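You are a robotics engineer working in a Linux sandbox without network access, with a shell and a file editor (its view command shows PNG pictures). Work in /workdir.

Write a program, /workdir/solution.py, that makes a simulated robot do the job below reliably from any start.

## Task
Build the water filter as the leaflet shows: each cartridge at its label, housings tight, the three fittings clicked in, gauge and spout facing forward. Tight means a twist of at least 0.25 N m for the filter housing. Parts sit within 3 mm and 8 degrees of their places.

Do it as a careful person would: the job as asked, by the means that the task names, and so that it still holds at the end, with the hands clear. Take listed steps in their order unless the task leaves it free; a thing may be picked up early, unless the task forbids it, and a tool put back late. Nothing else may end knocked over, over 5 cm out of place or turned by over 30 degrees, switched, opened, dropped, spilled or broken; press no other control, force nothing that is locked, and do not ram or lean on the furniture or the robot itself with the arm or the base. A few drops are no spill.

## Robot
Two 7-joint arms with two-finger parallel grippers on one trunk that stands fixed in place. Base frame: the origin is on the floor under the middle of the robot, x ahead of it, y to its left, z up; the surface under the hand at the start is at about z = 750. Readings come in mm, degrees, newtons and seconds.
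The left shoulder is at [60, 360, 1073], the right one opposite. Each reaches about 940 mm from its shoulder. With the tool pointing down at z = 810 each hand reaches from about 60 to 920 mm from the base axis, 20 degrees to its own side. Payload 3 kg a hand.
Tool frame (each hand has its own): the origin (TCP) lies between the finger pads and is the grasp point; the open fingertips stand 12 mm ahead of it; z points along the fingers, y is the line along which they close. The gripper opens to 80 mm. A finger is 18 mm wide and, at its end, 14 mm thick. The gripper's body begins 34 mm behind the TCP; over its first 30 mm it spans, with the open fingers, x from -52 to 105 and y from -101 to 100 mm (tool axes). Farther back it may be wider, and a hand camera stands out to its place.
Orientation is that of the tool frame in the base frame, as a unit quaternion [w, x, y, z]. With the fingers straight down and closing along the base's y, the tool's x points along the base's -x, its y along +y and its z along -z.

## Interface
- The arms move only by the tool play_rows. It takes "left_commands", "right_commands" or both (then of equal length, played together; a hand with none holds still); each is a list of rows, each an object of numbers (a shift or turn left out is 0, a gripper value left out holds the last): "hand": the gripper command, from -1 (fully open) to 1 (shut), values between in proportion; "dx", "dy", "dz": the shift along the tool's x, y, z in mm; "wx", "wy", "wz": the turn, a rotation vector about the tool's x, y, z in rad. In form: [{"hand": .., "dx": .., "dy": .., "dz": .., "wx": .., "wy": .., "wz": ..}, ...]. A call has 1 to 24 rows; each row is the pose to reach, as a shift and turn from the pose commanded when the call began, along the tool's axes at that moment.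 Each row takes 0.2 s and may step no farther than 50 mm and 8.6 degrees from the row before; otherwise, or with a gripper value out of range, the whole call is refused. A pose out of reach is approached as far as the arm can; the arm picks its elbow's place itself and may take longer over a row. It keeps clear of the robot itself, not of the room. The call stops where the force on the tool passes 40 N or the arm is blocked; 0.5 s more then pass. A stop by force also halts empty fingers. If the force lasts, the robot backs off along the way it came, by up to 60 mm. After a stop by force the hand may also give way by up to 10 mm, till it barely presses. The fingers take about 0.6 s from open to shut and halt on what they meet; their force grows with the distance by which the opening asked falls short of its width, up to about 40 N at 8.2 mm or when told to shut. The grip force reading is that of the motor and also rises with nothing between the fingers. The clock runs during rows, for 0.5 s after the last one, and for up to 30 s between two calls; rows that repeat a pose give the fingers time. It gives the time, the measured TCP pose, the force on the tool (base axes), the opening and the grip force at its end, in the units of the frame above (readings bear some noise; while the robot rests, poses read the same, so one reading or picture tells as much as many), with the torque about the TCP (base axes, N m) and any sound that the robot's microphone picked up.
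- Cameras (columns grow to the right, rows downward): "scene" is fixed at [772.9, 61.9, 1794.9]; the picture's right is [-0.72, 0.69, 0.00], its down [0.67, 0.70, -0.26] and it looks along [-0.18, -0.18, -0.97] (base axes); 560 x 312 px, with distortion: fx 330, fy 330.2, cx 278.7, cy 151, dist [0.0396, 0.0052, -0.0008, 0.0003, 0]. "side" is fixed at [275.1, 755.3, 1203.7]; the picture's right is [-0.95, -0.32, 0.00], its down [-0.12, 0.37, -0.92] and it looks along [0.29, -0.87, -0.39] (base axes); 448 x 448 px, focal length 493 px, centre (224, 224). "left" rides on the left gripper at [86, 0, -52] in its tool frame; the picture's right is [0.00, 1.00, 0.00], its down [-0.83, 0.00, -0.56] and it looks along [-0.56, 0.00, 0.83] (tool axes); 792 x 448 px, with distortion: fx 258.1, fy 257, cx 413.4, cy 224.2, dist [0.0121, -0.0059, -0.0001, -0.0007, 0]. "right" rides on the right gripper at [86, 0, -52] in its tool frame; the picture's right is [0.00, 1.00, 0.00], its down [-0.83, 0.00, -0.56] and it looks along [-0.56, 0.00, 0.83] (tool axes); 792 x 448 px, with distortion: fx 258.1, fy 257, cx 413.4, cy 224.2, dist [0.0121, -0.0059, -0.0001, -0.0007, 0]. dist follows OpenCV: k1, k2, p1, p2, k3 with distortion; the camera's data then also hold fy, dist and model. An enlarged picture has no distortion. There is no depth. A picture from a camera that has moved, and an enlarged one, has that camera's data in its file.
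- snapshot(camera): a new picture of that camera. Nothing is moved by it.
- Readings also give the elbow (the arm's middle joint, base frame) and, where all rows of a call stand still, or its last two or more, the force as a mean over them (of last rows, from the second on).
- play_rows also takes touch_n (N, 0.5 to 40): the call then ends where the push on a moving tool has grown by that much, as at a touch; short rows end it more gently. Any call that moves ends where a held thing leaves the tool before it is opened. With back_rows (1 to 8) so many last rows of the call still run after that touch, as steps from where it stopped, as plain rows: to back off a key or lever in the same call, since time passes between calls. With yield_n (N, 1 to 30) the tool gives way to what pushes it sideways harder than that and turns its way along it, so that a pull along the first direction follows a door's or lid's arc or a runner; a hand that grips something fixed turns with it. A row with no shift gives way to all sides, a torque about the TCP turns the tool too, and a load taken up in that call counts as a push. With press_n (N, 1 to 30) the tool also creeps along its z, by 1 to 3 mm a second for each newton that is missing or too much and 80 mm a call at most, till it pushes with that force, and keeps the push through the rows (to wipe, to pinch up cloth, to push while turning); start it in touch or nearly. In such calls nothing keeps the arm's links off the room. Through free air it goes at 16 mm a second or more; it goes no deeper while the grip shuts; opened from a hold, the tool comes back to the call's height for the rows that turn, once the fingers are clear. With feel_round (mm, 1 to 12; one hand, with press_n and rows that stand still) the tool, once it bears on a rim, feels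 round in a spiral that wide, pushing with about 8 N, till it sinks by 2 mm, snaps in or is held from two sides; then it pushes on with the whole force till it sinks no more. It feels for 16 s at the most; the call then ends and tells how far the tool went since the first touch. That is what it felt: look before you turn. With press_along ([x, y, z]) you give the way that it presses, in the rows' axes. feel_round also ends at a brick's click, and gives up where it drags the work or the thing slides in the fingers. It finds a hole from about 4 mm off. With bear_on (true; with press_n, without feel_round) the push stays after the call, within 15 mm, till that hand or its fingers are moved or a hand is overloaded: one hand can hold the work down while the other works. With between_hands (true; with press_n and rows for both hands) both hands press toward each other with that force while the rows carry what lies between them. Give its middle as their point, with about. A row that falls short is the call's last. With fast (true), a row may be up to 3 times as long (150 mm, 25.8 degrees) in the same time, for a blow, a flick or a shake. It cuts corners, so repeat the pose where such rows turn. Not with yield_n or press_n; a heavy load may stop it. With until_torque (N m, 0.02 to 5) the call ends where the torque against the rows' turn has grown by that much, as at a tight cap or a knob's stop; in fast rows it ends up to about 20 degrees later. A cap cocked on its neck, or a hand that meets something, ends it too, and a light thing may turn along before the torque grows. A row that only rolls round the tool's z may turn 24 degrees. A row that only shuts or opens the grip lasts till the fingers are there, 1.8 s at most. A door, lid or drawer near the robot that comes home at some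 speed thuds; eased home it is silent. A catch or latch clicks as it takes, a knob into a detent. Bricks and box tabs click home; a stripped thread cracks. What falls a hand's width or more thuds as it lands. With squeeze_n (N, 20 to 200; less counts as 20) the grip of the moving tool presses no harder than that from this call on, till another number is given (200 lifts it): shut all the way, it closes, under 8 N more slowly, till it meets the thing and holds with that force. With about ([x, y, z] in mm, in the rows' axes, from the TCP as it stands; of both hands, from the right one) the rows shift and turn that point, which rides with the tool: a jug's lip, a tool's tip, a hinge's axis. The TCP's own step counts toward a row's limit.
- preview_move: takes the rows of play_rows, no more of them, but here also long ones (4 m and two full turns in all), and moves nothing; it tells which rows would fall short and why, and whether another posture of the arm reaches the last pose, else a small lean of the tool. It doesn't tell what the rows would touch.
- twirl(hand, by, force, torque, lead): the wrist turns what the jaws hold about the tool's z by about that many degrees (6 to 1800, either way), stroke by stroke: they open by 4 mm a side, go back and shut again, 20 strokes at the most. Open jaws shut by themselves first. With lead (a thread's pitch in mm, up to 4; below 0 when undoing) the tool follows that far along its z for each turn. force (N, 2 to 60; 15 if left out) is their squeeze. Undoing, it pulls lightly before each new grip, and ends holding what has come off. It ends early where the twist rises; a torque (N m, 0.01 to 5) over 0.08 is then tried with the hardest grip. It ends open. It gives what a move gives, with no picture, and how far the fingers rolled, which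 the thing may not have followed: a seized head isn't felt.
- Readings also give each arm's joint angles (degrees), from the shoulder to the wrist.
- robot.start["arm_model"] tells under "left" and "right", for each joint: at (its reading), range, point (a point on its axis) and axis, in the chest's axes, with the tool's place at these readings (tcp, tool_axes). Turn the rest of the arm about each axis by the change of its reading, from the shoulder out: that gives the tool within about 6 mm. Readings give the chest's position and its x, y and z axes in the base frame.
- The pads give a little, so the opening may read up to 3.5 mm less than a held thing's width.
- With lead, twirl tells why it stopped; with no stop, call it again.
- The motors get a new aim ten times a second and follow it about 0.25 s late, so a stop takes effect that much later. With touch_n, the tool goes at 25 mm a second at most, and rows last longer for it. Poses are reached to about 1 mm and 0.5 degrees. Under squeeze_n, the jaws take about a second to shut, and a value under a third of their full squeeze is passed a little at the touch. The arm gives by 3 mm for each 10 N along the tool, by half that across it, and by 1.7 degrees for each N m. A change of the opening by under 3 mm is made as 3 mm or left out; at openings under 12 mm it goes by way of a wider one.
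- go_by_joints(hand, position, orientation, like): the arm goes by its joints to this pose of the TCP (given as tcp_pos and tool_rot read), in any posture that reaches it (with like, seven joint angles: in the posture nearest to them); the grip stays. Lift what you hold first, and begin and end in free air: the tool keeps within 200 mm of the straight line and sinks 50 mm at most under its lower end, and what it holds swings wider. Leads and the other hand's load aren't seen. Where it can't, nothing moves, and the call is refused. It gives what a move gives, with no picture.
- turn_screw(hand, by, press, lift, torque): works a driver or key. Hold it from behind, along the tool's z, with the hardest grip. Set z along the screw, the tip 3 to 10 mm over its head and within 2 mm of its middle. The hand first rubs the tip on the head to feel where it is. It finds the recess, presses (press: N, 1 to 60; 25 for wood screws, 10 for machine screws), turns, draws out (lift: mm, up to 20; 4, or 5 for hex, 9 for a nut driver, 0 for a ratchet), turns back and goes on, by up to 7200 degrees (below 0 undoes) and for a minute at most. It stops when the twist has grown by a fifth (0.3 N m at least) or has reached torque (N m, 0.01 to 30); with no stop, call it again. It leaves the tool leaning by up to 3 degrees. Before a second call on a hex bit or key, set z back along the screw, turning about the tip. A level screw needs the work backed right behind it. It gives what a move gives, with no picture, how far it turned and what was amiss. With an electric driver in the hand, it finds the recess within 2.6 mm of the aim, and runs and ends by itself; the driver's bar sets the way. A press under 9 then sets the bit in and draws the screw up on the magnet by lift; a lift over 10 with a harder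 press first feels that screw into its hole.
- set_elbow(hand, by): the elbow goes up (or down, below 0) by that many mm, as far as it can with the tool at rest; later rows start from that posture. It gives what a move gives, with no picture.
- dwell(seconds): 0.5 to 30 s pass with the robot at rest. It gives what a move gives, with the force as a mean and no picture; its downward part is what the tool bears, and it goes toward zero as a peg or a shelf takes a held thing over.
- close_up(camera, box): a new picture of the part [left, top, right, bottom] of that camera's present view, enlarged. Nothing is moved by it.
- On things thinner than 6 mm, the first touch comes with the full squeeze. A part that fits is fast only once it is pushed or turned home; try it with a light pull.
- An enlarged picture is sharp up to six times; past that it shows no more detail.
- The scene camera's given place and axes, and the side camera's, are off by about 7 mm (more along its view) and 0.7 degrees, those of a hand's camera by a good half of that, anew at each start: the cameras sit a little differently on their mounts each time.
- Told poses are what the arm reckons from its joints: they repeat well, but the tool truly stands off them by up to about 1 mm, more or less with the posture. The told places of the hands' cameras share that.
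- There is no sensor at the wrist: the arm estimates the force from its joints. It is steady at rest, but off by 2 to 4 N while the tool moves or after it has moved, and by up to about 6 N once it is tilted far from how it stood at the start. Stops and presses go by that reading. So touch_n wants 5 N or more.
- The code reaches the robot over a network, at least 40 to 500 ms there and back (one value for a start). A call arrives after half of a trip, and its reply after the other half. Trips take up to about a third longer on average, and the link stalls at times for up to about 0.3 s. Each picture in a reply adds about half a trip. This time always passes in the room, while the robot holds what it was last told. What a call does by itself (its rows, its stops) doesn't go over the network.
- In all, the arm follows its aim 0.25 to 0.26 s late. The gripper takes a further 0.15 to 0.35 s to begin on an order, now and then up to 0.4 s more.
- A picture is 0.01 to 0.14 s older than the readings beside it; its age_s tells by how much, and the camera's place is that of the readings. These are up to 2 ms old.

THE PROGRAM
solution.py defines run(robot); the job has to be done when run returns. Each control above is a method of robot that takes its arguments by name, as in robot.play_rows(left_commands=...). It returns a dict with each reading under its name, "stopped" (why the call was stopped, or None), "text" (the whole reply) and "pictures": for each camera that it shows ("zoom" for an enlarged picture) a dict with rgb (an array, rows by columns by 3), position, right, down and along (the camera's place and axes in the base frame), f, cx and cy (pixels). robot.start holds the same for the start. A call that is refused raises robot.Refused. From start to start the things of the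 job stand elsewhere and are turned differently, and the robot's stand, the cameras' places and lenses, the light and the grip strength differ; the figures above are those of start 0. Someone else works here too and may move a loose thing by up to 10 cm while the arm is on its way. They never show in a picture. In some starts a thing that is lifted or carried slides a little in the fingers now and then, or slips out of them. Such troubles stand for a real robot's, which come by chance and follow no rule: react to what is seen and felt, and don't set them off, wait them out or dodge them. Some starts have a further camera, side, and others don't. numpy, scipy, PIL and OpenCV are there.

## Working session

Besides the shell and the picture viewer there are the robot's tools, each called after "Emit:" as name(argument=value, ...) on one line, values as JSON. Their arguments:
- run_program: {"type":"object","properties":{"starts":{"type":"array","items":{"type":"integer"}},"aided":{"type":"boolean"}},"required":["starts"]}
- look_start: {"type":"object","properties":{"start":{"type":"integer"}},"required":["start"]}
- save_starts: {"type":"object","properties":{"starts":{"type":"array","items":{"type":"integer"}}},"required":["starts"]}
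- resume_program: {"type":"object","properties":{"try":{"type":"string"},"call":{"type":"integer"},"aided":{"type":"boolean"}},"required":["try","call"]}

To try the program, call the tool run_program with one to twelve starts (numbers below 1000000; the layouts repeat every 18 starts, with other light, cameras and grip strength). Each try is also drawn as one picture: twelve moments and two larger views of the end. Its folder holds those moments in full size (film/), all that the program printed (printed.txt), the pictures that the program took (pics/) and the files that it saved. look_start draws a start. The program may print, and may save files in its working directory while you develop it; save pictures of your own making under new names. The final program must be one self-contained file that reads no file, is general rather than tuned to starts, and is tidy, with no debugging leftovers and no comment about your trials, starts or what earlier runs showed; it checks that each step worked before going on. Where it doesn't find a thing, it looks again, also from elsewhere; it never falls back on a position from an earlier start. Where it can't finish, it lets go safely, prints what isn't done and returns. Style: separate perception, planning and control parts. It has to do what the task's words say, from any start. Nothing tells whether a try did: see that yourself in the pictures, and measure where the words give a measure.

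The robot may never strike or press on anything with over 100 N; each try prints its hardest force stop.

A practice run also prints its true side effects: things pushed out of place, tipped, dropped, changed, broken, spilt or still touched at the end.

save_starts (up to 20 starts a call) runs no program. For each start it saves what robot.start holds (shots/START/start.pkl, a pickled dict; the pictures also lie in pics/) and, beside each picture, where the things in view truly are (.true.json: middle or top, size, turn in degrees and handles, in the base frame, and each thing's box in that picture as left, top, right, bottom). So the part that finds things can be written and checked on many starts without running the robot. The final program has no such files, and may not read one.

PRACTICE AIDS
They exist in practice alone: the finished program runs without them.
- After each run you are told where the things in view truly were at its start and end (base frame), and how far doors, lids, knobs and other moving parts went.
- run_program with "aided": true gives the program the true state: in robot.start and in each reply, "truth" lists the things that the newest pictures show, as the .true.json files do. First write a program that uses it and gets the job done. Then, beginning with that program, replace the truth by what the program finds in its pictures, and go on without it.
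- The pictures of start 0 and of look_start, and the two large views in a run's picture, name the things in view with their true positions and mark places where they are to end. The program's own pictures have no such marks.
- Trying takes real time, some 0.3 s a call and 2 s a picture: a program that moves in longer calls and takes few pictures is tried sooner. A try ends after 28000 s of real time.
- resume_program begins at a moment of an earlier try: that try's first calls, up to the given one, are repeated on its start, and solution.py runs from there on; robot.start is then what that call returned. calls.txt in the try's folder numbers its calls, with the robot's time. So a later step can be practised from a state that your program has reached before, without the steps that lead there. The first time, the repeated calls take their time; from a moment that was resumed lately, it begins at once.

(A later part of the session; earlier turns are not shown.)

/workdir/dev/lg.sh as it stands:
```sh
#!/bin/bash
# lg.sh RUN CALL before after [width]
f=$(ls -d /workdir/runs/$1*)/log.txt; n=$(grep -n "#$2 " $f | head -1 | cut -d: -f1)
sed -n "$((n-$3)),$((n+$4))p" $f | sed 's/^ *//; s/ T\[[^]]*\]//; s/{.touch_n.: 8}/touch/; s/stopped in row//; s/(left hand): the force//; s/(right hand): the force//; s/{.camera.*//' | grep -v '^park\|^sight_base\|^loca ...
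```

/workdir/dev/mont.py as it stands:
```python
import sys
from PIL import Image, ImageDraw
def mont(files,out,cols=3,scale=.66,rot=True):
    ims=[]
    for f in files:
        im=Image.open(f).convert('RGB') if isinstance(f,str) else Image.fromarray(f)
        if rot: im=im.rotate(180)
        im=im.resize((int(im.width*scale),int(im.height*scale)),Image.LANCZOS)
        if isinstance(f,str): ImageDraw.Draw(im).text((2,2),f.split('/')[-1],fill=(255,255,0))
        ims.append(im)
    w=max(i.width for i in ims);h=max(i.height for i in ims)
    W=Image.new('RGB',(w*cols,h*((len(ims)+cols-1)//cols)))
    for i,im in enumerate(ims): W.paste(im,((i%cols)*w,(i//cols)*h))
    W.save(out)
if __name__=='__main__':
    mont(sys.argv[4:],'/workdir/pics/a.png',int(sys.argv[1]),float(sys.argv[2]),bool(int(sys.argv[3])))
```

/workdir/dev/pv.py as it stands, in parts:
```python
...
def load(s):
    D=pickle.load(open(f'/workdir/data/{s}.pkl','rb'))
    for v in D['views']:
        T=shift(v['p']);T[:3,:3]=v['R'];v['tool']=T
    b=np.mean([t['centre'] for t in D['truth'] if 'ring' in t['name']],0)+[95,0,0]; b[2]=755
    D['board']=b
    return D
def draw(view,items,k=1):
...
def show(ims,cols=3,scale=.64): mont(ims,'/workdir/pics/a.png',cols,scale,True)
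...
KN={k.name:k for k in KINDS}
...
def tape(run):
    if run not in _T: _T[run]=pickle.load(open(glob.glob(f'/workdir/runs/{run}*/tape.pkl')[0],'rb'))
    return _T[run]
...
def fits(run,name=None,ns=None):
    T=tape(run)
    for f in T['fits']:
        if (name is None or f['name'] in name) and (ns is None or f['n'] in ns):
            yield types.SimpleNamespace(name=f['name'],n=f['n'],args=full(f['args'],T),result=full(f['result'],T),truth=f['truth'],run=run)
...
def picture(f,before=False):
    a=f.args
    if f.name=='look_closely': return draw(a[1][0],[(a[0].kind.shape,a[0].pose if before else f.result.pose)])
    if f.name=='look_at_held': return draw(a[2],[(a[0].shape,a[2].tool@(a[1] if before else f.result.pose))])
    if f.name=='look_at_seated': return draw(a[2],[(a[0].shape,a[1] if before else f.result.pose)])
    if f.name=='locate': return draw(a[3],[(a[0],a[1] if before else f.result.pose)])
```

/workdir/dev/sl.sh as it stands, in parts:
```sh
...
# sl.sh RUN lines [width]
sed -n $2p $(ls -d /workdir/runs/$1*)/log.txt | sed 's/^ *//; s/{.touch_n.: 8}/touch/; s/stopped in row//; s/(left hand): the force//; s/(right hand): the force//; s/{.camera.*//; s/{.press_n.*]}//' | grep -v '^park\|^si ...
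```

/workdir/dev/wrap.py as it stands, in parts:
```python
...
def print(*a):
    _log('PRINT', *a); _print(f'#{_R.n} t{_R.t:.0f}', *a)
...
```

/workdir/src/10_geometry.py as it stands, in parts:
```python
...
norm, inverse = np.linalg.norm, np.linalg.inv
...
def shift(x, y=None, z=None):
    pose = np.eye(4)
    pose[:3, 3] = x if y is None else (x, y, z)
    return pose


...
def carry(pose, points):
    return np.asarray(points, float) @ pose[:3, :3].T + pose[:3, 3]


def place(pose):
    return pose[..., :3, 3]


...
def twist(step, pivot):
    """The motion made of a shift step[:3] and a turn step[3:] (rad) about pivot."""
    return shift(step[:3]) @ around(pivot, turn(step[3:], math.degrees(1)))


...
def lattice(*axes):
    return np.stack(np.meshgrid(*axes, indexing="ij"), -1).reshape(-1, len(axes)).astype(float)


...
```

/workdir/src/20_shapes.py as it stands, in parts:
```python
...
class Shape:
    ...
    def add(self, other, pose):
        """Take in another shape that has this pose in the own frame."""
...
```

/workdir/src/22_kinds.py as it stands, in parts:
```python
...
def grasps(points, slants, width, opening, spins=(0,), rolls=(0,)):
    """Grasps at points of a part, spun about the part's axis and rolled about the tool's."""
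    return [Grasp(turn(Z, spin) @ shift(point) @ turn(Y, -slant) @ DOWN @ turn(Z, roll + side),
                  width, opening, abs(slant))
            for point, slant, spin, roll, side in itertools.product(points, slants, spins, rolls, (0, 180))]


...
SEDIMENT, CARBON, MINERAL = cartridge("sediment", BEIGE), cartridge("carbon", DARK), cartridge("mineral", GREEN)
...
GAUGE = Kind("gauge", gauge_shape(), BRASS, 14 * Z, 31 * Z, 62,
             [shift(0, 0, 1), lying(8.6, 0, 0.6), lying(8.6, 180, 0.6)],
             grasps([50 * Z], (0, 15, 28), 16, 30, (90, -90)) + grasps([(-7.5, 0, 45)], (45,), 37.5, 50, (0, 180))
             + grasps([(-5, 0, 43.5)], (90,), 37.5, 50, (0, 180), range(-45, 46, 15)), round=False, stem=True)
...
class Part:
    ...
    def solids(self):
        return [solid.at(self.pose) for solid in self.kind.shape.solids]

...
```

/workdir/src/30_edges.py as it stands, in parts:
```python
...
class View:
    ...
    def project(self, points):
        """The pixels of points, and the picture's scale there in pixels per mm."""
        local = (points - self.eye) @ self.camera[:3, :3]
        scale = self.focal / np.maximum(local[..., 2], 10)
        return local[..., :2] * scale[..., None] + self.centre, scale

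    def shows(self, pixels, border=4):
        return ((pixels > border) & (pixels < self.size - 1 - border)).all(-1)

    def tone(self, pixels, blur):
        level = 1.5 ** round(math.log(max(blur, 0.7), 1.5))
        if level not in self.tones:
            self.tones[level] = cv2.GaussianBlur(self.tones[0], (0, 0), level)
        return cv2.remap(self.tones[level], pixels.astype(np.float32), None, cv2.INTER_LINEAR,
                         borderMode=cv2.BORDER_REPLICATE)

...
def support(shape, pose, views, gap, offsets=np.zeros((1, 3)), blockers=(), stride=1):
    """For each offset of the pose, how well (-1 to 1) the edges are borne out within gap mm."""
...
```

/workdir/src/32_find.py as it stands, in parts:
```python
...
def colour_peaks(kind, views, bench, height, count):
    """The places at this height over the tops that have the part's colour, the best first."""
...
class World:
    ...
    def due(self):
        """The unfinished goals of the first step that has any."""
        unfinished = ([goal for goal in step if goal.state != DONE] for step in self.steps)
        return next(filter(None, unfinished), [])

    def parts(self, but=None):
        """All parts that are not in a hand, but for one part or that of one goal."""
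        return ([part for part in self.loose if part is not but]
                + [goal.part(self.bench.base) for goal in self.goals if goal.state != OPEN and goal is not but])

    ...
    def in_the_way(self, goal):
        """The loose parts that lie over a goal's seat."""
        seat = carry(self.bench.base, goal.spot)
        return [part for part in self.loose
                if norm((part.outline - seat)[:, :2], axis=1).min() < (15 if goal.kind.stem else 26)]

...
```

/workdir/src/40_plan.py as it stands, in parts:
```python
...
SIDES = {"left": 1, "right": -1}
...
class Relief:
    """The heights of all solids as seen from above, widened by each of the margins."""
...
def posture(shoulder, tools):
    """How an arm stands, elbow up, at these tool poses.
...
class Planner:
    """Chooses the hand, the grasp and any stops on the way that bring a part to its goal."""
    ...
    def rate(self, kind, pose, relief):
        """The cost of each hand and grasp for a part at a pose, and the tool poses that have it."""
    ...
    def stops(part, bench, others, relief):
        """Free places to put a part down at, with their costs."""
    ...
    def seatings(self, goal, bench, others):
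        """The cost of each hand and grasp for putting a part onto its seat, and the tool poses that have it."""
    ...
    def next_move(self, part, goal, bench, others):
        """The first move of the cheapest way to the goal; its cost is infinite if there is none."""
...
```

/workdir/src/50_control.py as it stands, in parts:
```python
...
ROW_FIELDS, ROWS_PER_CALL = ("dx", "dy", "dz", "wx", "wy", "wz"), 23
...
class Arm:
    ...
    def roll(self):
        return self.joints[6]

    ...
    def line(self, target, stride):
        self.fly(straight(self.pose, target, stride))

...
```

```bash
cd /workdir; for r in 49 50 53; do echo == $r; grep -n -A3 'find_parts(sediment\|find_parts(carbon' runs/023_start$r/log.txt | grep -v '^--' | cut -c1-160 | head -30; done
```

```text
== 49
84:    find_parts(carbon)
85-      = 
86-          carbon[596.5, 273.4, 792.6] z[-0.0, 0.0, 1.0] yaw0 s0.86 cpu2
87:    find_parts(sediment)
88-      = list cpu2
89-    find_parts(spout)
90-      = 
398:    find_parts(sediment)
399-      = 
400-          sediment[769.3, 275.1, 790.6] z[0.18, -0.02, 0.98] yaw-4 s0.51 cpu2
401-    find_parts(spout)
== 50
85:    find_parts(carbon)
86-      = 
87-          carbon[629.8, 231.5, 793.4] z[-0.03, -0.01, 1.0] yaw0 s0.70 cpu2
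88:    find_parts(sediment)
89-      = list cpu2
90-    find_parts(spout)
91-      = 
404:    find_parts(sediment)
405-      = 
406-          sediment[876.9, 143.8, 788.4] z[-0.01, -0.0, 1.0] yaw-0 s0.53 cpu2
407-    find_parts(spout)
== 53
85:    find_parts(carbon)
86-      = 
87-          carbon[629.7, 279.1, 793.2] z[-0.02, 0.01, 1.0] yaw-0 s0.80
88:    find_parts(sediment)
89-      = 
90-          sediment[853.5, 179.3, 788.8] z[-0.01, 0.0, 1.0] yaw0 s0.57
91-    find_parts(spout)
378:    find_parts(carbon)
379-      = 
380-          carbon[630.6, 283.3, 793.6] z[-0.02, -0.01, 1.0] yaw-0 s0.84 cpu2
381:    find_parts(sediment)
382-      = 
383-          sediment[853.2, 179.1, 788.9] z[-0.01, -0.0, 1.0] yaw0 s0.56 cpu2
384-    find_parts(spout)
509:    find_parts(sediment)
510-      = list cpu2
511-    find_parts(spout)
512-      = 
561:    find_parts(sediment)
562-      = list cpu2
563-    find_parts(spout)
564-      = 
612:    find_parts(sediment)
613-      = 
614-          sediment[746.1, 145.0, 793.9] z[0.01, 0.0, 1.0] yaw0 s0.62 cpu2
615-    find_parts(spout)
```

```bash
cd /workdir/dev; cat > a.py <<'E'
from pv import *
ims=[]
for run,idx in (('023_start49',0),('023_start50',0),('023_start53',2)):
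    fs=[f for f in fits(run,['find_parts']) if f.args[0] is SEDIMENT]
    f=fs[idx]
    kind,views,bench,known,hints,doubted=f.args
    t=[t for t in f.truth if 'sediment' in t['name']]
    print(run,f.n,[(x['name'],x['centre']) for x in t],bench.board[:3,3])
    T=tape(run)
    allt=[x for e in T['tape'][:f.n] if isinstance(e[2],dict) for x in (e[2].get('truth') or []) if 'sediment' in x['name']]
    c=np.array(allt[-1]['centre']);print(c)
    for rest in kind.rests:
        pk=colour_peaks(kind,views,bench,carry(rest,kind.spot)[2],7)
        print(' peaks',[np.round(p[:2]).tolist() for p in pk])
    pose=shift(c-[0,0,38])
    blockers=bench.blockers(known)
    for v in views: print('  view',v.eye,support(kind.shape,pose,[v],1.5,blockers=blockers))
    near=sorted(views,key=lambda v:norm(v.eye-c))[:2]
    for v in near: ims.append(draw(v,[(kind.shape,pose)]))
show(ims,2,.9)
E
python a.py
```

```text
023_start49 34 [('sediment cartridge', [770.0, 275.0, 792.0])] [587.68  65.23 755.  ]
[770. 275. 792.]
 peaks [[554.0, 445.0], [750.0, -87.0], [398.0, 465.0], [586.0, 449.0], [430.0, 465.0], [590.0, 285.0], [530.0, 465.0]]
 peaks [[566.0, 465.0], [534.0, 465.0], [598.0, 465.0], [574.0, 305.0], [630.0, 465.0], [762.0, 273.0], [578.0, 437.0]]
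  view [ 410.68   65.65 1063.71] [0.27]
  view [ 409.68  326.05 1064.01] [0.36]
  view [ 551.09  295.54 1063.53] [0.37]
  view [ 415.14 -199.22 1061.76] [0.12]
  view [ 552.04 -179.92 1061.87] [0.13]
023_start50 34 [('sediment cartridge', [877.0, 142.0, 788.0])] [590.96  15.8  755.  ]
[877. 142. 788.]
 peaks [[508.0, 416.0], [753.0, -140.0], [560.0, 400.0], [592.0, 400.0], [476.0, 415.0], [444.0, 415.0], [400.0, 415.0]]
 peaks [[572.0, 416.0], [604.0, 416.0], [540.0, 416.0], [576.0, 268.0], [636.0, 416.0], [600.0, 248.0], [500.0, 156.0]]
  view [ 426.43   12.7  1055.09] [0.5]
  view [ 419.15  273.07 1054.6 ] [0.49]
  view [ 559.11  247.13 1055.87] [0.5]
  view [ 430.92 -242.92 1054.78] [0.6]
  view [ 570.16 -219.05 1054.45] [0.48]
023_start53 202 [('sediment cartridge', [747.0, 145.0, 793.0])] [590.44  65.14 755.  ]
[747. 145. 793.]
 peaks [[592.0, 465.0], [560.0, 465.0], [624.0, 465.0], [528.0, 465.0], [496.0, 465.0], [580.0, 437.0], [484.0, 373.0]]
 peaks [[588.0, 465.0], [620.0, 465.0], [556.0, 465.0], [572.0, 321.0], [652.0, 465.0], [492.0, 369.0], [524.0, 465.0]]
  view [ 425.52  151.26 1065.73] [0.61]
  view [ 425.31  410.08 1065.94] [0.]
  view [ 564.51  381.58 1067.14] [0.58]
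  view [ 426.18 -111.53 1059.72] [0.54]
  view [ 565.97  -90.48 1059.23] [0.58]
```

View /workdir/pics/a.png

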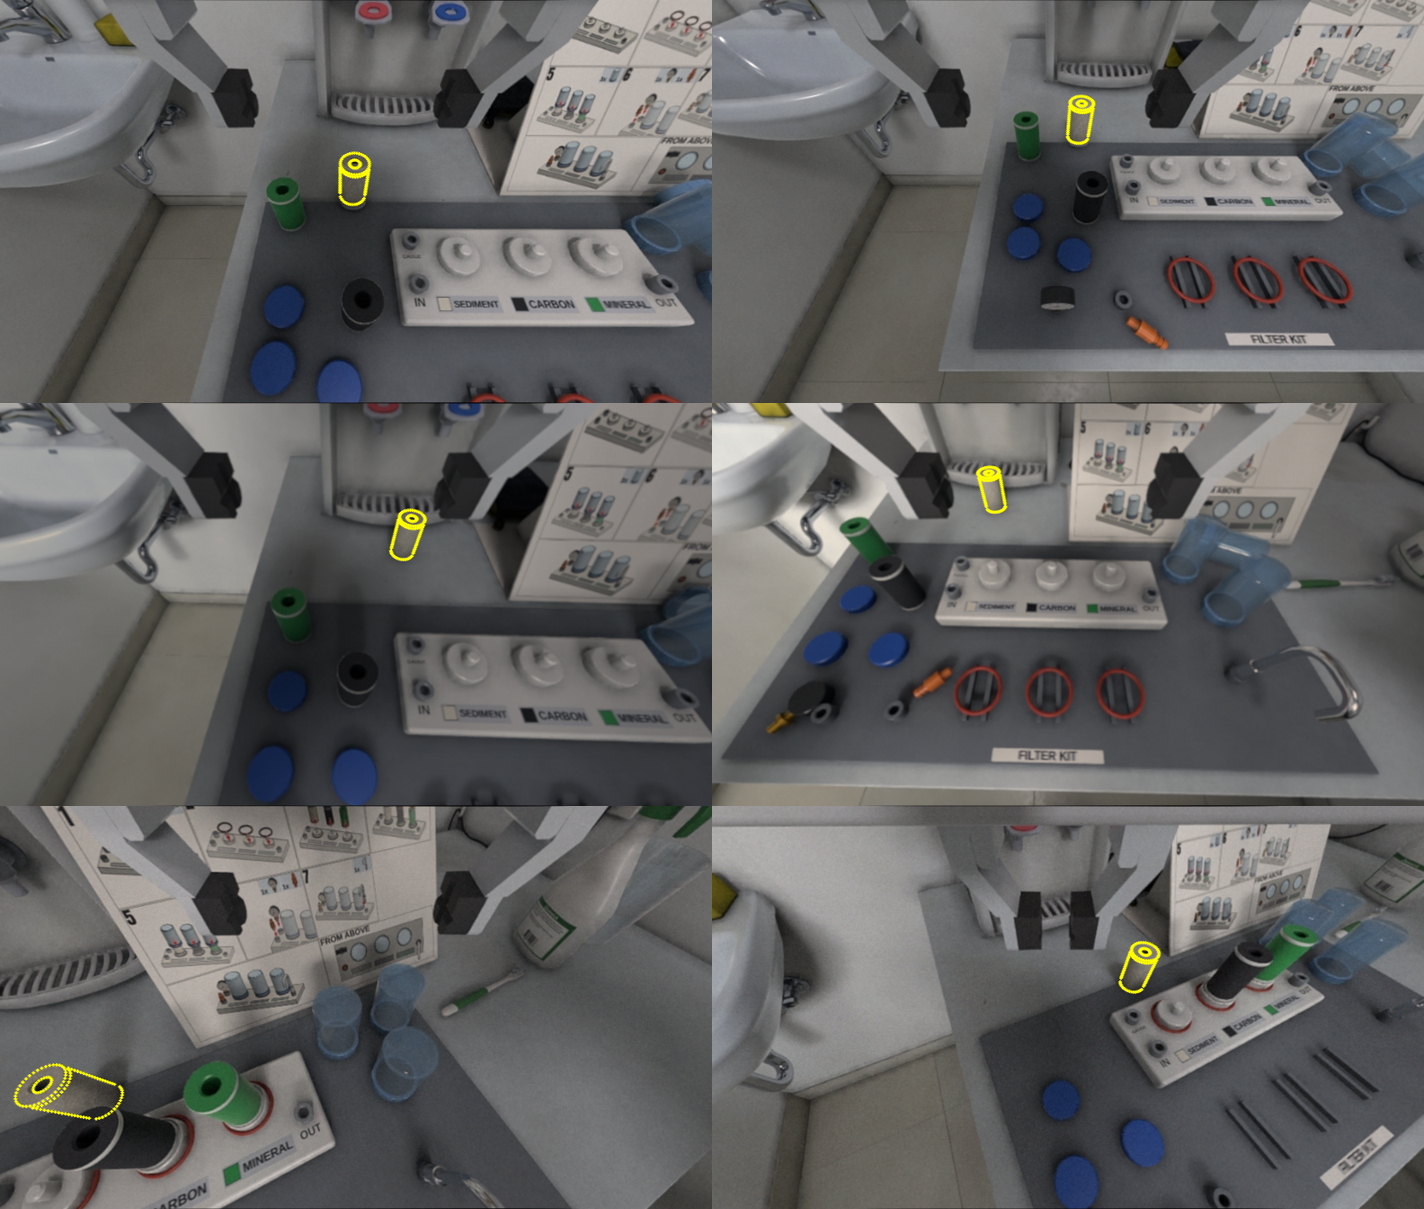

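```bash
cd /workdir; grep -n -A3 'find_parts(gauge' runs/023_start46/log.txt runs/023_start50/log.txt | grep 'gauge\[\|= list' | cut -c1-170; echo; dev/lg.sh 023_start46 574 14 3 260; echo; dev/lg.sh 023_start50 533 12 3 260; echo;  grep -n -A4 'find_parts(housing' runs/023_start52/log.txt | grep 'housing\[\|= list' | cut -c1-170
```

```text
runs/023_start46/log.txt-84-          gauge[559.9, 255.2, 763.8] z[-0.6, 0.8, -0.02] yaw155 s0.68 cpu6
runs/023_start46/log.txt-376-          gauge[559.9, 256.5, 762.8] z[-0.61, 0.79, -0.07] yaw132 s0.73 cpu5
runs/023_start46/log.txt-1237-          gauge[560.1, 256.8, 763.8] z[-0.59, 0.8, -0.06] yaw136 s0.63
runs/023_start46/log.txt-1238-          gauge[565.1, 220.6, 785.4] z[-0.02, -0.0, 1.0] yaw6 s0.37 cpu5
runs/023_start46/log.txt-1319-          gauge[560.1, 255.5, 764.2] z[-0.6, 0.8, -0.04] yaw140 s0.69 cpu6
runs/023_start46/log.txt-1448-      = list cpu6
runs/023_start46/log.txt-1483-          gauge[565.9, 219.9, 785.5] z[-0.01, -0.0, 1.0] yaw-169 s0.31 cpu6
runs/023_start46/log.txt-1534-      = list cpu6
runs/023_start50/log.txt-84-          gauge[471.1, 302.5, 763.8] z[0.81, -0.59, -0.0] yaw21 s0.49 cpu6
runs/023_start50/log.txt-403-          gauge[471.2, 301.5, 764.4] z[0.81, -0.58, -0.0] yaw38 s0.59 cpu6
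runs/023_start50/log.txt-529-          gauge[473.5, 302.4, 762.0] z[0.83, -0.56, -0.02] yaw5 s0.56 cpu5
runs/023_start50/log.txt-1173-          gauge[472.0, 301.1, 764.0] z[0.8, -0.6, 0.0] yaw160 s0.52 cpu7
runs/023_start50/log.txt-1209-          gauge[471.9, 301.1, 764.3] z[0.82, -0.57, -0.01] yaw22 s0.64 cpu6

#562 t1115 l 21r dx59.94 dy0.09 dz59.72 touch -> [721.4, 111.2, 823.4] F[-2.8, 0.9, 0.2] w14.8 STOP  16 
#563 t1117 l 7r dx11.63 dy0.10 dz11.77 touch -> [721.2, 111.6, 819.3] F[-1.9, -0.6, -3.1] w14.8 STOP  3  
#564 t1118 l 6r dx8.49 dy0.04 dz9.11 wy0.01 touch -> [721.2, 111.1, 818.4] F[-2.6, 0.7, -0.4] w14.8 STOP  3  
push_down()
#565 t1119 l 2r dx1.42 dy0.01 dz1.41  -> [721.4, 111.2, 818.4] F[-5.9, 0.9, 4.1] w14.8 
#566 t1120 l 2r dx1.42 dy0.01 dz1.41  -> [721.3, 111.2, 818.0] F[-4.8, 0.8, 7.1] w14.8 
#567 t1122 l 2r dx1.42 dy0.01 dz1.41  -> [721.3, 111.4, 817.6] F[-5.5, 0.9, 9.6] w14.8 
#568 t1123 l 2r dx1.42 dy0.01 dz1.41  -> [721.4, 111.4, 817.0] F[-6.5, 1.2, 12.7] w14.8 
#569 t1124 l 2r dx1.42 dy0.01 dz1.41  -> [721.5, 111.4, 816.5] F[-7.6, 1.4, 15.4] w14.8 
#570 t1125 l 2r dx1.42 dy0.01 dz1.41  -> [721.5, 111.5, 816.1] F[-8.6, 1.6, 18.4] w14.8 
#571 t1126 l 2r dx1.42 dy0.01 dz1.41  -> [721.8, 111.3, 812.0] F[-7.0, 1.1, 13.7] w14.8  heard: snap
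#572 t1127 l 1r dx-5.38 dy-0.02 dz-5.37  -> [721.9, 111.2, 812.1] F[-1.9, 0.1, 0.4] w14.8 
let_go(left, Goal(connector y140 open 0))
#573 t1129 l 1r hand0.30  -> [721.9, 111.2, 812.1] F[-1.5, 0.3, 0.2] w27.8 
#574 t1130 l 3r dx0.34 dy0.13 dz-34.58  -> [713.1, 134.5, 836.3] F[-1.6, -0.1, -0.1] w27.8 
STATE 574 t1130 done 13
choose_move()
PRINT Setback: no gauge is seen where a hand can take it.

feel_round()
#524 t1065 l 4r  {'press_n': 10, 'feel_round': 4, 'press_along': [0.7087539918230682, -0.002081691404232755, 0.7054526530078143]} -> [621.9, 160.8, 817.4] F[0.1, -1.5, 0.5] w14.8 STOP  4 (left hand): it sank an
#525 t1066 l 5r dx7.45 dy-0.16 dz7.26 touch -> [621.9, 160.8, 817.3] F[-0.4, -0.7, 0.8] w14.8 STOP  2  
push_down()
#526 t1068 l 2r dx1.43 dy-0.03 dz1.40  -> [621.9, 160.8, 817.3] F[-1.8, -0.6, 5.7] w14.8 
#527 t1069 l 2r dx1.43 dy-0.03 dz1.40  -> [621.9, 160.9, 817.3] F[-3.0, -0.4, 10.4] w14.8 
#528 t1070 l 2r dx1.43 dy-0.03 dz1.40  -> [622.0, 161.2, 816.8] F[-4.3, -0.5, 14.6] w14.8 
#529 t1071 l 2r dx1.43 dy-0.03 dz1.40  -> [622.0, 161.3, 816.3] F[-4.9, -0.4, 16.9] w14.8 
#530 t1072 l 2r dx1.43 dy-0.03 dz1.40  -> [622.3, 160.8, 812.3] F[-0.6, -2.5, 11.1] w14.8  heard: snap
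#531 t1073 l 1r dx-3.58 dy0.08 dz-3.49  -> [622.4, 160.7, 812.4] F[0.3, -0.6, 1.6] w14.8 
let_go(left, Goal(connector y140 open 0))
#532 t1075 l 1r hand0.30  -> [622.4, 160.7, 812.4] F[0.1, -0.3, 1.4] w27.7 
#533 t1076 l 3r dx0.34 dy0.07 dz-34.58  -> [613.5, 184.6, 836.3] F[0.9, 0.4, -1.7] w27.7 
STATE 533 t1076 done 13
choose_move()
PRINT Setback: no gauge is seen where a hand can take it.

79-          housing[730.3, -220.1, 780.2] z[0.06, -1.0, -0.04] yaw92 s0.72
80-          housing[699.9, -100.5, 803.6] z[-0.04, -0.01, 1.0] yaw0 s0.59 cpu8
863-          housing[551.9, -69.4, 781.9] z[-0.06, 1.0, -0.05] yaw-89 s0.58
864-          housing[716.2, 156.7, 785.3] z[0.37, -0.93, 0.0] yaw-132 s0.24 cpu8
```

```bash
cd /workdir/dev; cat >> pv.py <<'E'
import io as _io
class _U(pickle.Unpickler):
    def persistent_load(s, i): return KN[i]
def _unplain(v, memo):
    if isinstance(v, tuple) and v and isinstance(v[0], str) and v[0] == '@':
        if v[2] not in memo: memo[v[2]] = globals()[v[1]](**{a: _unplain(b, memo) for a, b in v[3].items()})
        return memo[v[2]]
    if isinstance(v, (list, tuple)): return type(v)(_unplain(x, memo) for x in v)
    if isinstance(v, dict): return {a: _unplain(b, memo) for a, b in v.items()}
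    return v
def state(run,n):
    T=tape(run);n=max(k for k in T['states'] if k<=n)
    st=_U(_io.BytesIO(T['states'][n])).load();j=_unplain(st['job'],{})
    pl=Planner({s:np.add(T['start']['chest position'],T['start']['arm_model'][s]['point'][0]) for s in SIDES});pl.shunned=st['shunned']
    return j['world'],pl
E
sed -i "s/return draw(a\[2\],\[(a\[0\].shape,a\[2\].tool@/return draw(a[-1],[(a[0].shape,a[-1].tool@/" pv.py
cat > a.py <<'E'
from pv import *
for run,n in (('023_start46',574),('023_start46',604),('023_start46',618),('023_start50',533),('023_start50',546),('023_start50',560)):
    w,pl=state(run,n)
    goal=w.due()[0]
    part=[p for p in w.loose if p.kind is GAUGE][0]
    print(run,n,part.middle,part.pose[:3,0],part.pose[:3,2],'board',place(w.bench.board),[(p.kind.name,p.middle) for p in w.loose if p is not part])
    others=w.parts(but=part);relief=Relief(w.bench.solids(others))
    c,t=pl.rate(GAUGE,part.pose,relief);print(' pick',[(i,j,round(c[i,j],1),GAUGE.grasps[j].slant) for i,j in zip(*np.nonzero(np.isfinite(c)))])
    c2,t2=pl.seatings(goal,w.bench,others);print(' seat',[(i,j,round(c2[i,j],1),GAUGE.grasps[j].slant) for i,j in zip(*np.nonzero(np.isfinite(c2)))])
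    print(' stops',len(pl.stops(part,w.bench,others,relief)), pl.next_move(part,goal,w.bench,others).cost, len(w.in_the_way(goal)))
E
python a.py
```

```text
023_start46 574 [559.93 256.54 762.76] [-0.04  0.05  1.  ] [-0.61  0.79 -0.07] board [690.22 -36.27 755.  ] [('spout', array([ 591.35, -269.92,  815.84]))]
 pick []
 seat [(np.int64(0), np.int64(6), np.float64(2.5), 15), (np.int64(0), np.int64(7), np.float64(3.9), 15), (np.int64(0), np.int64(10), np.float64(4.1), 28), (np.int64(0), np.int64(11), np.float64(4.7), 28)]
 stops 216 inf 0
023_start46 604 [560.25 255.26 763.53] [-0.   -0.01 -1.  ] [-0.63  0.78 -0.  ] board [690.7  -35.12 755.  ] [('spout', array([ 592.25, -270.54,  815.48]))]
 pick [(np.int64(0), np.int64(12), np.float64(3.8), 45), (np.int64(0), np.int64(18), np.float64(4.2), 90), (np.int64(0), np.int64(19), np.float64(2.2), 90), (np.int64(0), np.int64(21), np.float64(0.5), 90), (np.int64(0), np.int64(23), np.float64(0.5), 90), (np.int64(0), np.int64(25), np.float64(0.3), 90), (np.int64(0), np.int64(27), np.float64(0.4), 90), (np.int64(0), np.int64(28), np.float64(1.7), 90), (np.int64(0), np.int64(29), np.float64(0.7), 90)]
 seat [(np.int64(0), np.int64(6), np.float64(2.5), 15), (np.int64(0), np.int64(7), np.float64(3.9), 15), (np.int64(0), np.int64(10), np.float64(4.1), 28), (np.int64(0), np.int64(11), np.float64(4.7), 28)]
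 stops 216 14.435246851412657 0
023_start46 618 [560.07 255.52 764.24] [-0.03  0.03  1.  ] [-0.6   0.8  -0.04] board [689.84 -35.71 755.  ] [('spout', array([ 592.91, -269.76,  814.93]))]
 pick [(np.int64(0), np.int64(14), np.float64(3.9), 45), (np.int64(0), np.int64(32), np.float64(4.6), 90), (np.int64(0), np.int64(33), np.float64(2.4), 90), (np.int64(0), np.int64(35), np.float64(0.7), 90), (np.int64(0), np.int64(37), np.float64(0.7), 90), (np.int64(0), np.int64(39), np.float64(0.5), 90), (np.int64(0), np.int64(40), np.float64(2.5), 90), (np.int64(0), np.int64(41), np.float64(0.5), 90), (np.int64(0), np.int64(42), np.float64(1.7), 90), (np.int64(0), np.int64(43), np.float64(0.8), 90)]
 seat [(np.int64(0), np.int64(6), np.float64(2.5), 15), (np.int64(0), np.int64(7), np.float64(3.9), 15), (np.int64(0), np.int64(10), np.float64(4.1), 28), (np.int64(0), np.int64(11), np.float64(4.7), 28)]
 stops 216 14.68418450778182 0
023_start50 533 [473.47 302.39 762.03] [0.03 0.   1.  ] [ 0.83 -0.56 -0.02] board [590.78  16.54 755.  ] [('spout', array([ 492.84, -219.88,  812.67]))]
 pick []
 seat [(np.int64(0), np.int64(6), np.float64(2.5), 15), (np.int64(0), np.int64(7), np.float64(3.5), 15), (np.int64(0), np.int64(10), np.float64(4.2), 28), (np.int64(0), np.int64(11), np.float64(4.3), 28)]
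 stops 216 inf 0
023_start50 546 [472.03 301.07 763.97] [-0.  0.  1.] [ 0.8 -0.6  0. ] board [590.9   15.58 755.  ] [('spout', array([ 492.07, -219.58,  814.49]))]
 pick []
 seat [(np.int64(0), np.int64(6), np.float64(2.5), 15), (np.int64(0), np.int64(7), np.float64(3.5), 15), (np.int64(0), np.int64(10), np.float64(4.2), 28), (np.int64(0), np.int64(11), np.float64(4.3), 28)]
 stops 216 inf 0
023_start50 560 [471.9  301.09 764.3 ] [0.02 0.01 1.  ] [ 0.82 -0.57 -0.01] board [591.82  14.73 755.  ] [('spout', array([ 493.19, -220.28,  813.95]))]
 pick [(np.int64(0), np.int64(42), np.float64(9.7), 90), (np.int64(1), np.int64(43), np.float64(15.0), 90)]
 seat [(np.int64(0), np.int64(6), np.float64(2.5), 15), (np.int64(0), np.int64(7), np.float64(3.5), 15), (np.int64(0), np.int64(10), np.float64(4.2), 28), (np.int64(0), np.int64(11), np.float64(4.3), 28)]
 stops 216 27.328915568204355 0
```

```bash
cd /workdir; f=runs/023_start46/log.txt; n=$(grep -n "STATE 58" $f | head -1 | cut -d: -f1); sed -n "$n,+75p" $f | sed 's/^ *//; s/ T\[[^]]*\]//; s/{.touch_n.: 8}/touch/; s/{.camera.*//' | grep -v '^park\|^sight_base\|^locate(' | cut -c1-250 | head -48
```

```text
STATE 587 t1153 done 13
choose_move()
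in_reach(left)
#588 t1182 r 9r dx214.13 dy-270.99 dz-69.86 wz-0.44  -> [431.8, -379.3, 1078.9] F[0.1, 2.5, 0.3] w64.8 
#589 t1182 preview_move 'every row is in reach' 
= True
in_reach(left)
#590 t1182 preview_move 'every row is in reach' 
= True
= Move(gauge[560.1, 256.8, 763.8] z[-0.59, 0.8, -0.06] yaw136 s0.63 left cost15.3 slant45 w37.5 pick[551.4 268.3 770.4 z[0.45, -0.598, -0.664] yaw-54.1] drop[577.8 144.0 801.0 z[-0.612, -0.354, -0.707] yaw30.0] stop) cpu7
carry_out(Move(gauge[560.1, 256.8, 763.8] z[-0.59, 0.8, -0.06] yaw136 s0.63 left cost15.3 slant45 w37.5 pick[551.4 268.3 770.4 z[0.45, -0.598, -0.664] yaw-54.1] drop[577.8 144.0 801.0 z[-0.612, -0.354, -0.707] yaw30.0] stop))
aim(left, Move(gauge[560.1, 256.8, 763.8] z[-0.59, 0.8, -0.06] yaw136 s0.63 left cost15.3 slant45 w37.5 pick[551.4 268.3 770.4 z[0.45, -0.598, -0.664] yaw-54.1] drop[577.8 144.0 801.0 z[-0.612, -0.354, -0.707] yaw30.0] stop))
#591 t1188 l 23r dx-154.73 dy-46.97 dz201.47 wx0.89 wy0.39 wz-1.98  -> [584.8, 334.0, 878.0] F[0.3, 0.8, 0.7] w27.8 
#592 t1190 l 2r dx-2.81 dy-3.96 dz10.01 wy0.03 wz-0.09  -> [591.6, 332.1, 869.8] F[0.2, 0.7, 1.5] w27.8 
#593 t1191 l 1r hand-0.25  -> [591.5, 332.6, 869.7] F[0.4, 0.8, 1.1] w50.0 
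#594 close_up pic118 
#595 t1194 l 2r dx0.47 dy69.96 dz-0.49  -> [536.6, 290.6, 869.6] F[-1.3, 0.4, 0.5] w50.0 
#596 close_up pic119 
look_closely(gauge[560.1, 256.8, 763.8] z[-0.59, 0.8, -0.06] yaw136 s0.63)
= gauge[560.3, 255.3, 763.5] z[-0.63, 0.78, -0.0] yaw-105 s0.63 | true [559.0, 257.0, 763.0] err [ 1.25 -1.74  0.53]
STATE 596 t1194 done 13
choose_move()
in_reach(left)
#597 t1194 preview_move 'every row is in reach' 
= True
in_reach(left)
#598 t1194 preview_move 'left hand would fall short: row 7, 8 (row 7: joint 7 at its end (1 is at the shoulder); short by 7.0 mm and 106.0 degrees; another posture of the arm reaches the last pose)' 
= False
in_reach(left)
#599 t1194 preview_move 'every row is in reach' 
= True
in_reach(left)
#600 t1194 preview_move 'left hand would fall short: row 7, 8 (row 7: joint 7 at its end (1 is at the shoulder); short by 3.0 mm and 103.0 degrees; another posture of the arm reaches the last pose)' 
= False
in_reach(left)
#601 t1194 preview_move 'every row is in reach' 
= True
in_reach(left)
#602 t1194 preview_move 'left hand would fall short: row 6, 7 (row 6: joint 5, 7 at its end (1 is at the shoulder); short by 1.0 mm and 8.0 degrees; another posture of the arm reaches the last pose)' 
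= False
in_reach(left)
#603 t1194 preview_move 'every row is in reach' 
= True
in_reach(left)
#604 t1194 preview_move 'left hand would fall short: row 8, 9, 10 (row 8: joint 7 at its end (1 is at the shoulder); short by 7.0 mm and 117.0 degrees; another posture of the arm reaches the last pose)' 
= False
PRINT Setback: no gauge is seen where a hand can take it.
make_safe()
```

```bash
cd /workdir/dev; cat > a.py <<'E'
from pv import *
T=tape('023_start46')
sh=np.add(T['start']['chest position'],T['start']['arm_model']['left']['point'][0])
r=T['tape'][594][2];print(r['left_joint angles'],r['left_tcp_pos'])
P=shift(r['left_tcp_pos']);P[:3,:3]=Rotation.from_quat(np.roll(r['left_tool_rot'],-1)).as_matrix()
print('now',[np.round(x,0) for x in posture(sh,P[None])])
for n in (598,600,602,604):
    name,k,rep=T['tape'][n-1];print(n,rep['text'][:160])
    poses=np.array([P@twist(np.array([x[f] for f in ROW_FIELDS]),0*Z) for x in k['left_commands']])
    po=posture(sh,poses)
    for i,p in enumerate(poses): print('  ',i+1,np.round(place(p)),p[:3,2],'span %.0f swing %.0f bend %.0f roll %.0f'%(po.span[i],po.swing[i],po.bend[i],po.roll[i]))
E
python a.py
```

```text
[-3.1, 9.4, 5.2, 145.0, 102.8, 36.1, 33.7] [536.6, 290.6, 869.6]
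now [array([[ 433.,  347., 1061.]]), array([373.]), array([-103.]), array([37.]), array([34.])]
598 left hand would fall short: row 7, 8 (row 7: joint 7 at its end (1 is at the shoulder); short by 7.0 mm and 106.0 degrees; another posture of the arm reaches th
   1 [541. 277. 872.] [ 0.41 -0.62 -0.67] span 379 swing -99 bend 37 roll 20
   2 [546. 256. 877.] [ 0.34 -0.63 -0.69] span 389 swing -93 bend 37 roll -4
   3 [551. 235. 882.] [ 0.27 -0.65 -0.71] span 399 swing -87 bend 37 roll -28
   4 [556. 213. 886.] [ 0.21 -0.67 -0.71] span 411 swing -82 bend 39 roll -53
   5 [561. 192. 891.] [ 0.14 -0.68 -0.72] span 425 swing -76 bend 42 roll -78
   6 [567. 171. 895.] [ 0.07 -0.7  -0.71] span 440 swing -72 bend 45 roll -104
   7 [572. 149. 900.] [-0.   -0.71 -0.71] span 457 swing -68 bend 48 roll -131
   8 [572. 149. 801.] [-0.   -0.71 -0.71] span 478 swing -77 bend 45 roll -143
600 left hand would fall short: row 7, 8 (row 7: joint 7 at its end (1 is at the shoulder); short by 3.0 mm and 103.0 degrees; another posture of the arm reaches th
   1 [540. 285. 872.] [ 0.41 -0.62 -0.67] span 379 swing -98 bend 37 roll 20
   2 [545. 275. 877.] [ 0.34 -0.63 -0.69] span 386 swing -91 bend 38 roll -4
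   3 [549. 266. 882.] [ 0.27 -0.65 -0.71] span 395 swing -84 bend 40 roll -29
   4 [554. 257. 886.] [ 0.21 -0.67 -0.71] span 406 swing -77 bend 42 roll -54
   5 [558. 248. 891.] [ 0.14 -0.68 -0.72] span 417 swing -72 bend 45 roll -80
   6 [563. 239. 895.] [ 0.07 -0.7  -0.71] span 431 swing -67 bend 49 roll -107
   7 [567. 229. 900.] [-0.   -0.71 -0.71] span 445 swing -63 bend 53 roll -134
   8 [567. 229. 801.] [-0.   -0.71 -0.71] span 465 swing -71 bend 49 roll -146
602 left hand would fall short: row 6, 7 (row 6: joint 5, 7 at its end (1 is at the shoulder); short by 1.0 mm and 8.0 degrees; another posture of the arm reaches t
   1 [539. 288. 871.] [ 0.44 -0.6  -0.66] span 375 swing -103 bend 37 roll 28
   2 [544. 276. 877.] [ 0.43 -0.61 -0.67] span 380 swing -101 bend 36 roll -5
   3 [549. 264. 882.] [ 0.41 -0.61 -0.68] span 385 swing -99 bend 35 roll -37
   4 [553. 252. 888.] [ 0.39 -0.61 -0.69] span 390 swing -97 bend 34 roll -69
   5 [558. 240. 894.] [ 0.37 -0.61 -0.7 ] span 396 swing -95 bend 33 roll -100
   6 [563. 228. 900.] [ 0.35 -0.61 -0.71] span 402 swing -92 bend 33 roll -132
   7 [563. 228. 801.] [ 0.35 -0.61 -0.71] span 431 swing -106 bend 35 roll -150
604 left hand would fall short: row 8, 9, 10 (row 8: joint 7 at its end (1 is at the shoulder); short by 7.0 mm and 117.0 degrees; another posture of the arm reache
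   1 [538. 290. 870.] [ 0.45 -0.6  -0.66] span 374 swing -103 bend 37 roll 34
   2 [542. 273. 873.] [ 0.35 -0.61 -0.71] span 384 swing -93 bend 36 roll 16
   3 [547. 255. 877.] [ 0.26 -0.62 -0.74] span 396 swing -83 bend 37 roll -2
   4 [552. 237. 881.] [ 0.15 -0.63 -0.76] span 410 swing -73 bend 39 roll -21
   5 [557. 219. 885.] [ 0.05 -0.63 -0.77] span 427 swing -64 bend 43 roll -42
   6 [561. 202. 889.] [-0.05 -0.63 -0.77] span 447 swing -58 bend 48 roll -64
   7 [566. 184. 892.] [-0.16 -0.63 -0.76] span 471 swing -52 bend 55 roll -88
   8 [571. 166. 896.] [-0.26 -0.62 -0.74] span 497 swing -49 bend 61 roll -112
   9 [575. 148. 900.] [-0.36 -0.61 -0.7 ] span 524 swing -46 bend 68 roll -138
   10 [575. 148. 801.] [-0.36 -0.61 -0.7 ] span 535 swing -50 bend 62 roll -145
```

```bash
cd /workdir/dev; cat > a.py <<'E'
from pv import *
ims=[]
for run in ('023_start49','023_start50','023_start46','023_start52'):
    f=[f for f in fits(run,['find_parts'])][0]
    kind,views,bench,known,hints,doubted=f.args
    P=lattice(np.arange(-260,400,1.5),np.arange(-720,480,1.5),[-5]);nx=len(np.arange(-260,400,1.5))
    W=carry(bench.board,P).reshape(nx,-1,3)
    im=0;wt=0
    for v in views:
        px,sc=v.project(W);w=(v.shows(px)*sc**4)[...,None]
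        im=im+w*np.exp(v.tone(px,.7));wt=wt+w
    im=np.clip((im/(wt+1e-9)-.12)*95,0,255).astype(np.uint8)[::-1,::-1].copy()
    for x in (-200,):
        cv2.line(im,(0,int((400-x)/1.5)),(30,int((400-x)/1.5)),(255,255,0))
    for y in (380,):
        cv2.line(im,(int((480-y)/1.5),0),(int((480-y)/1.5),30),(255,255,0))
    ims.append(im)
show(ims,2,.8)
E
python a.py
```

```text
(no output)
```

View /workdir/pics/a.png

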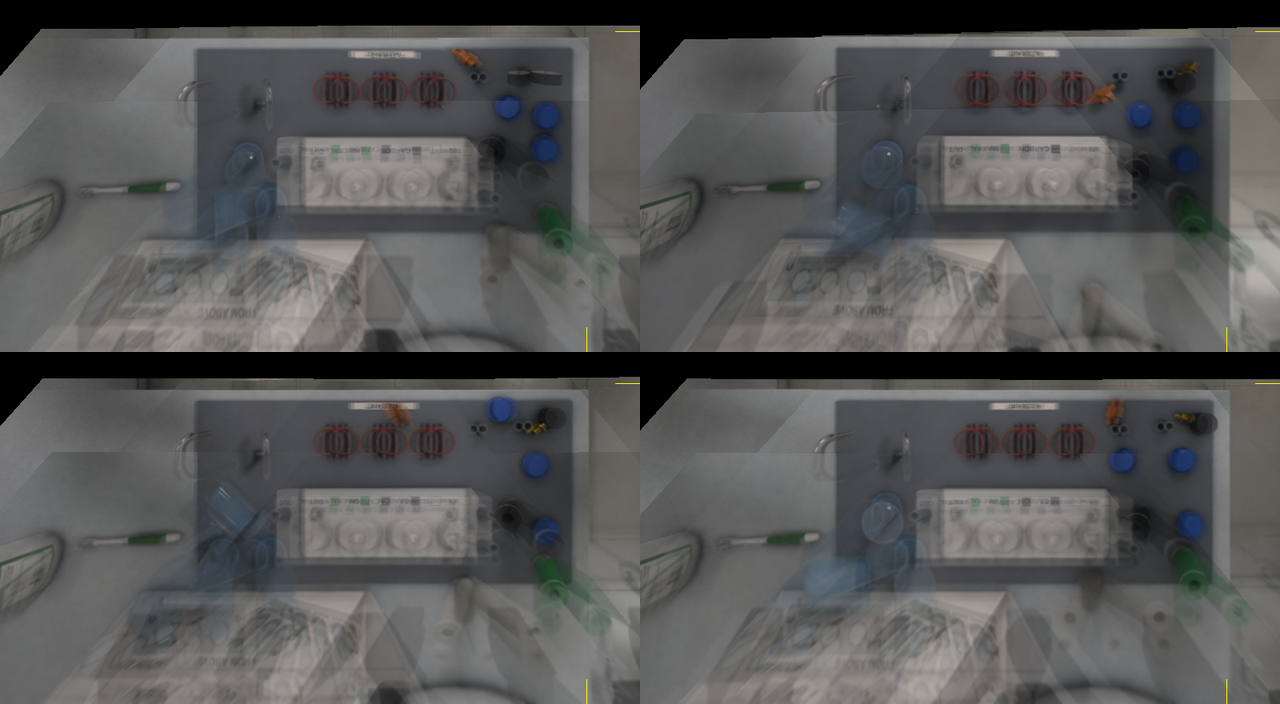

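```bash
cd /workdir/dev; cat p3.py; cat ed.py; ls ../runs | tr '\n' ' '; du -sh ../runs; df -h /workdir | tail -1
```

```text
from pv import *
cal=pickle.load(open('cal.pkl','rb')); ims=[]; out={}
for s in STARTS:
    D=load(s); t=time.time()
    sv=[]
    for side in('left','right'):
        p,q=D['start_tool'][side]; T=shift(p); T[:3,:3]=Rotation.from_quat([*q[1:],q[0]]).as_matrix()
        sv.append(View(D['start'][side],T))
    b=find_board(sv); B=find_base(sv,b.pose)
    print(s,'board',place(b.pose)-D['board'],round(heading(b.pose[:3,0]),1),round(b.score,2),'base',place(B.pose)-D['board']-[66,0,26],round(heading(B.pose[:3,0]),1),round(B.score,2),round(time.time()-t,1))
    views=[View(v['pic'],v['tool'],cal[s,v['side']][0]) for v in D['views'] if v['tag']=='survey']
    bench=Bench(shift(D['board']),cal[s,'left'][1]); known=[]; t=time.time()
    for k in KINDS:
        ps=find_parts(k,views,bench,known); known+=ps[:k.count]
        print('  ',k.name[:4],*[f"{p.score:.2f}/{norm(cmp(D,p)[1]):.0f}mm"+("" if p.upright or k is not HOUSINGS else f"/h{heading(p.pose[:3,2]):.0f}v{cmp(D,p)[0]['yaw']:.0f}") for p in ps[:k.count]],'|',*[f'{p.score:.2f}' for p in ps[k.count:k.count+1]],end=';')
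    print(' t',round(time.time()-t,1),[k.name[0] for k in read_labels(views,bench.base)])
    out[s]=[(p.kind.name,p.pose) for p in known]
pickle.dump(out,open('survey.pkl','wb'))
def ed(f,*pairs):
    p='/workdir/src/'+f;s=open(p).read()
    for a,b in zip(pairs[::2],pairs[1::2]):
        assert s.count(a)==1,(f,s.count(a),a[:80]);s=s.replace(a,b)
    open(p,'w').write(s)
def fn(f,name,new):
    """replace a def (function or method) by name"""
    import re
    p='/workdir/src/'+f;s=open(p).read()
    m=list(re.finditer(rf'^( *)def {name}\(',s,re.M));assert len(m)==1,(name,len(m));m=m[0]
    e=re.search(rf'\n+(?= {{0,{len(m[1])}}}[^ \n)])|\n*\Z',s[m.end():])
    open(p,'w').write(s[:m.start()]+new.strip('\n')+s[m.end()+e.start():] if new else s[:m.start()]+s[m.end()+e.end():])
002_start0 003_start0 004_start2 005_start1 006_start1 007_start3 008_start1 009_start1 010_start1 011_start1 012_start13 012_start3 015_start22 016_start18 016_start20 016_start21 016_start23 016_start25 016_start28 016_start33 017_start6 018_start6 019_start1 020_start1 021_start1 022_start36 022_start37 022_start38 022_start39 022_start40 022_start41 022_start42 022_start43 022_start44 022_start45 022_start47 022_start48 023_start46 023_start49 023_start50 023_start51 023_start52 023_start53 2.7G	../runs
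/dev/vda        252G  4.6G   77G   6% /
```

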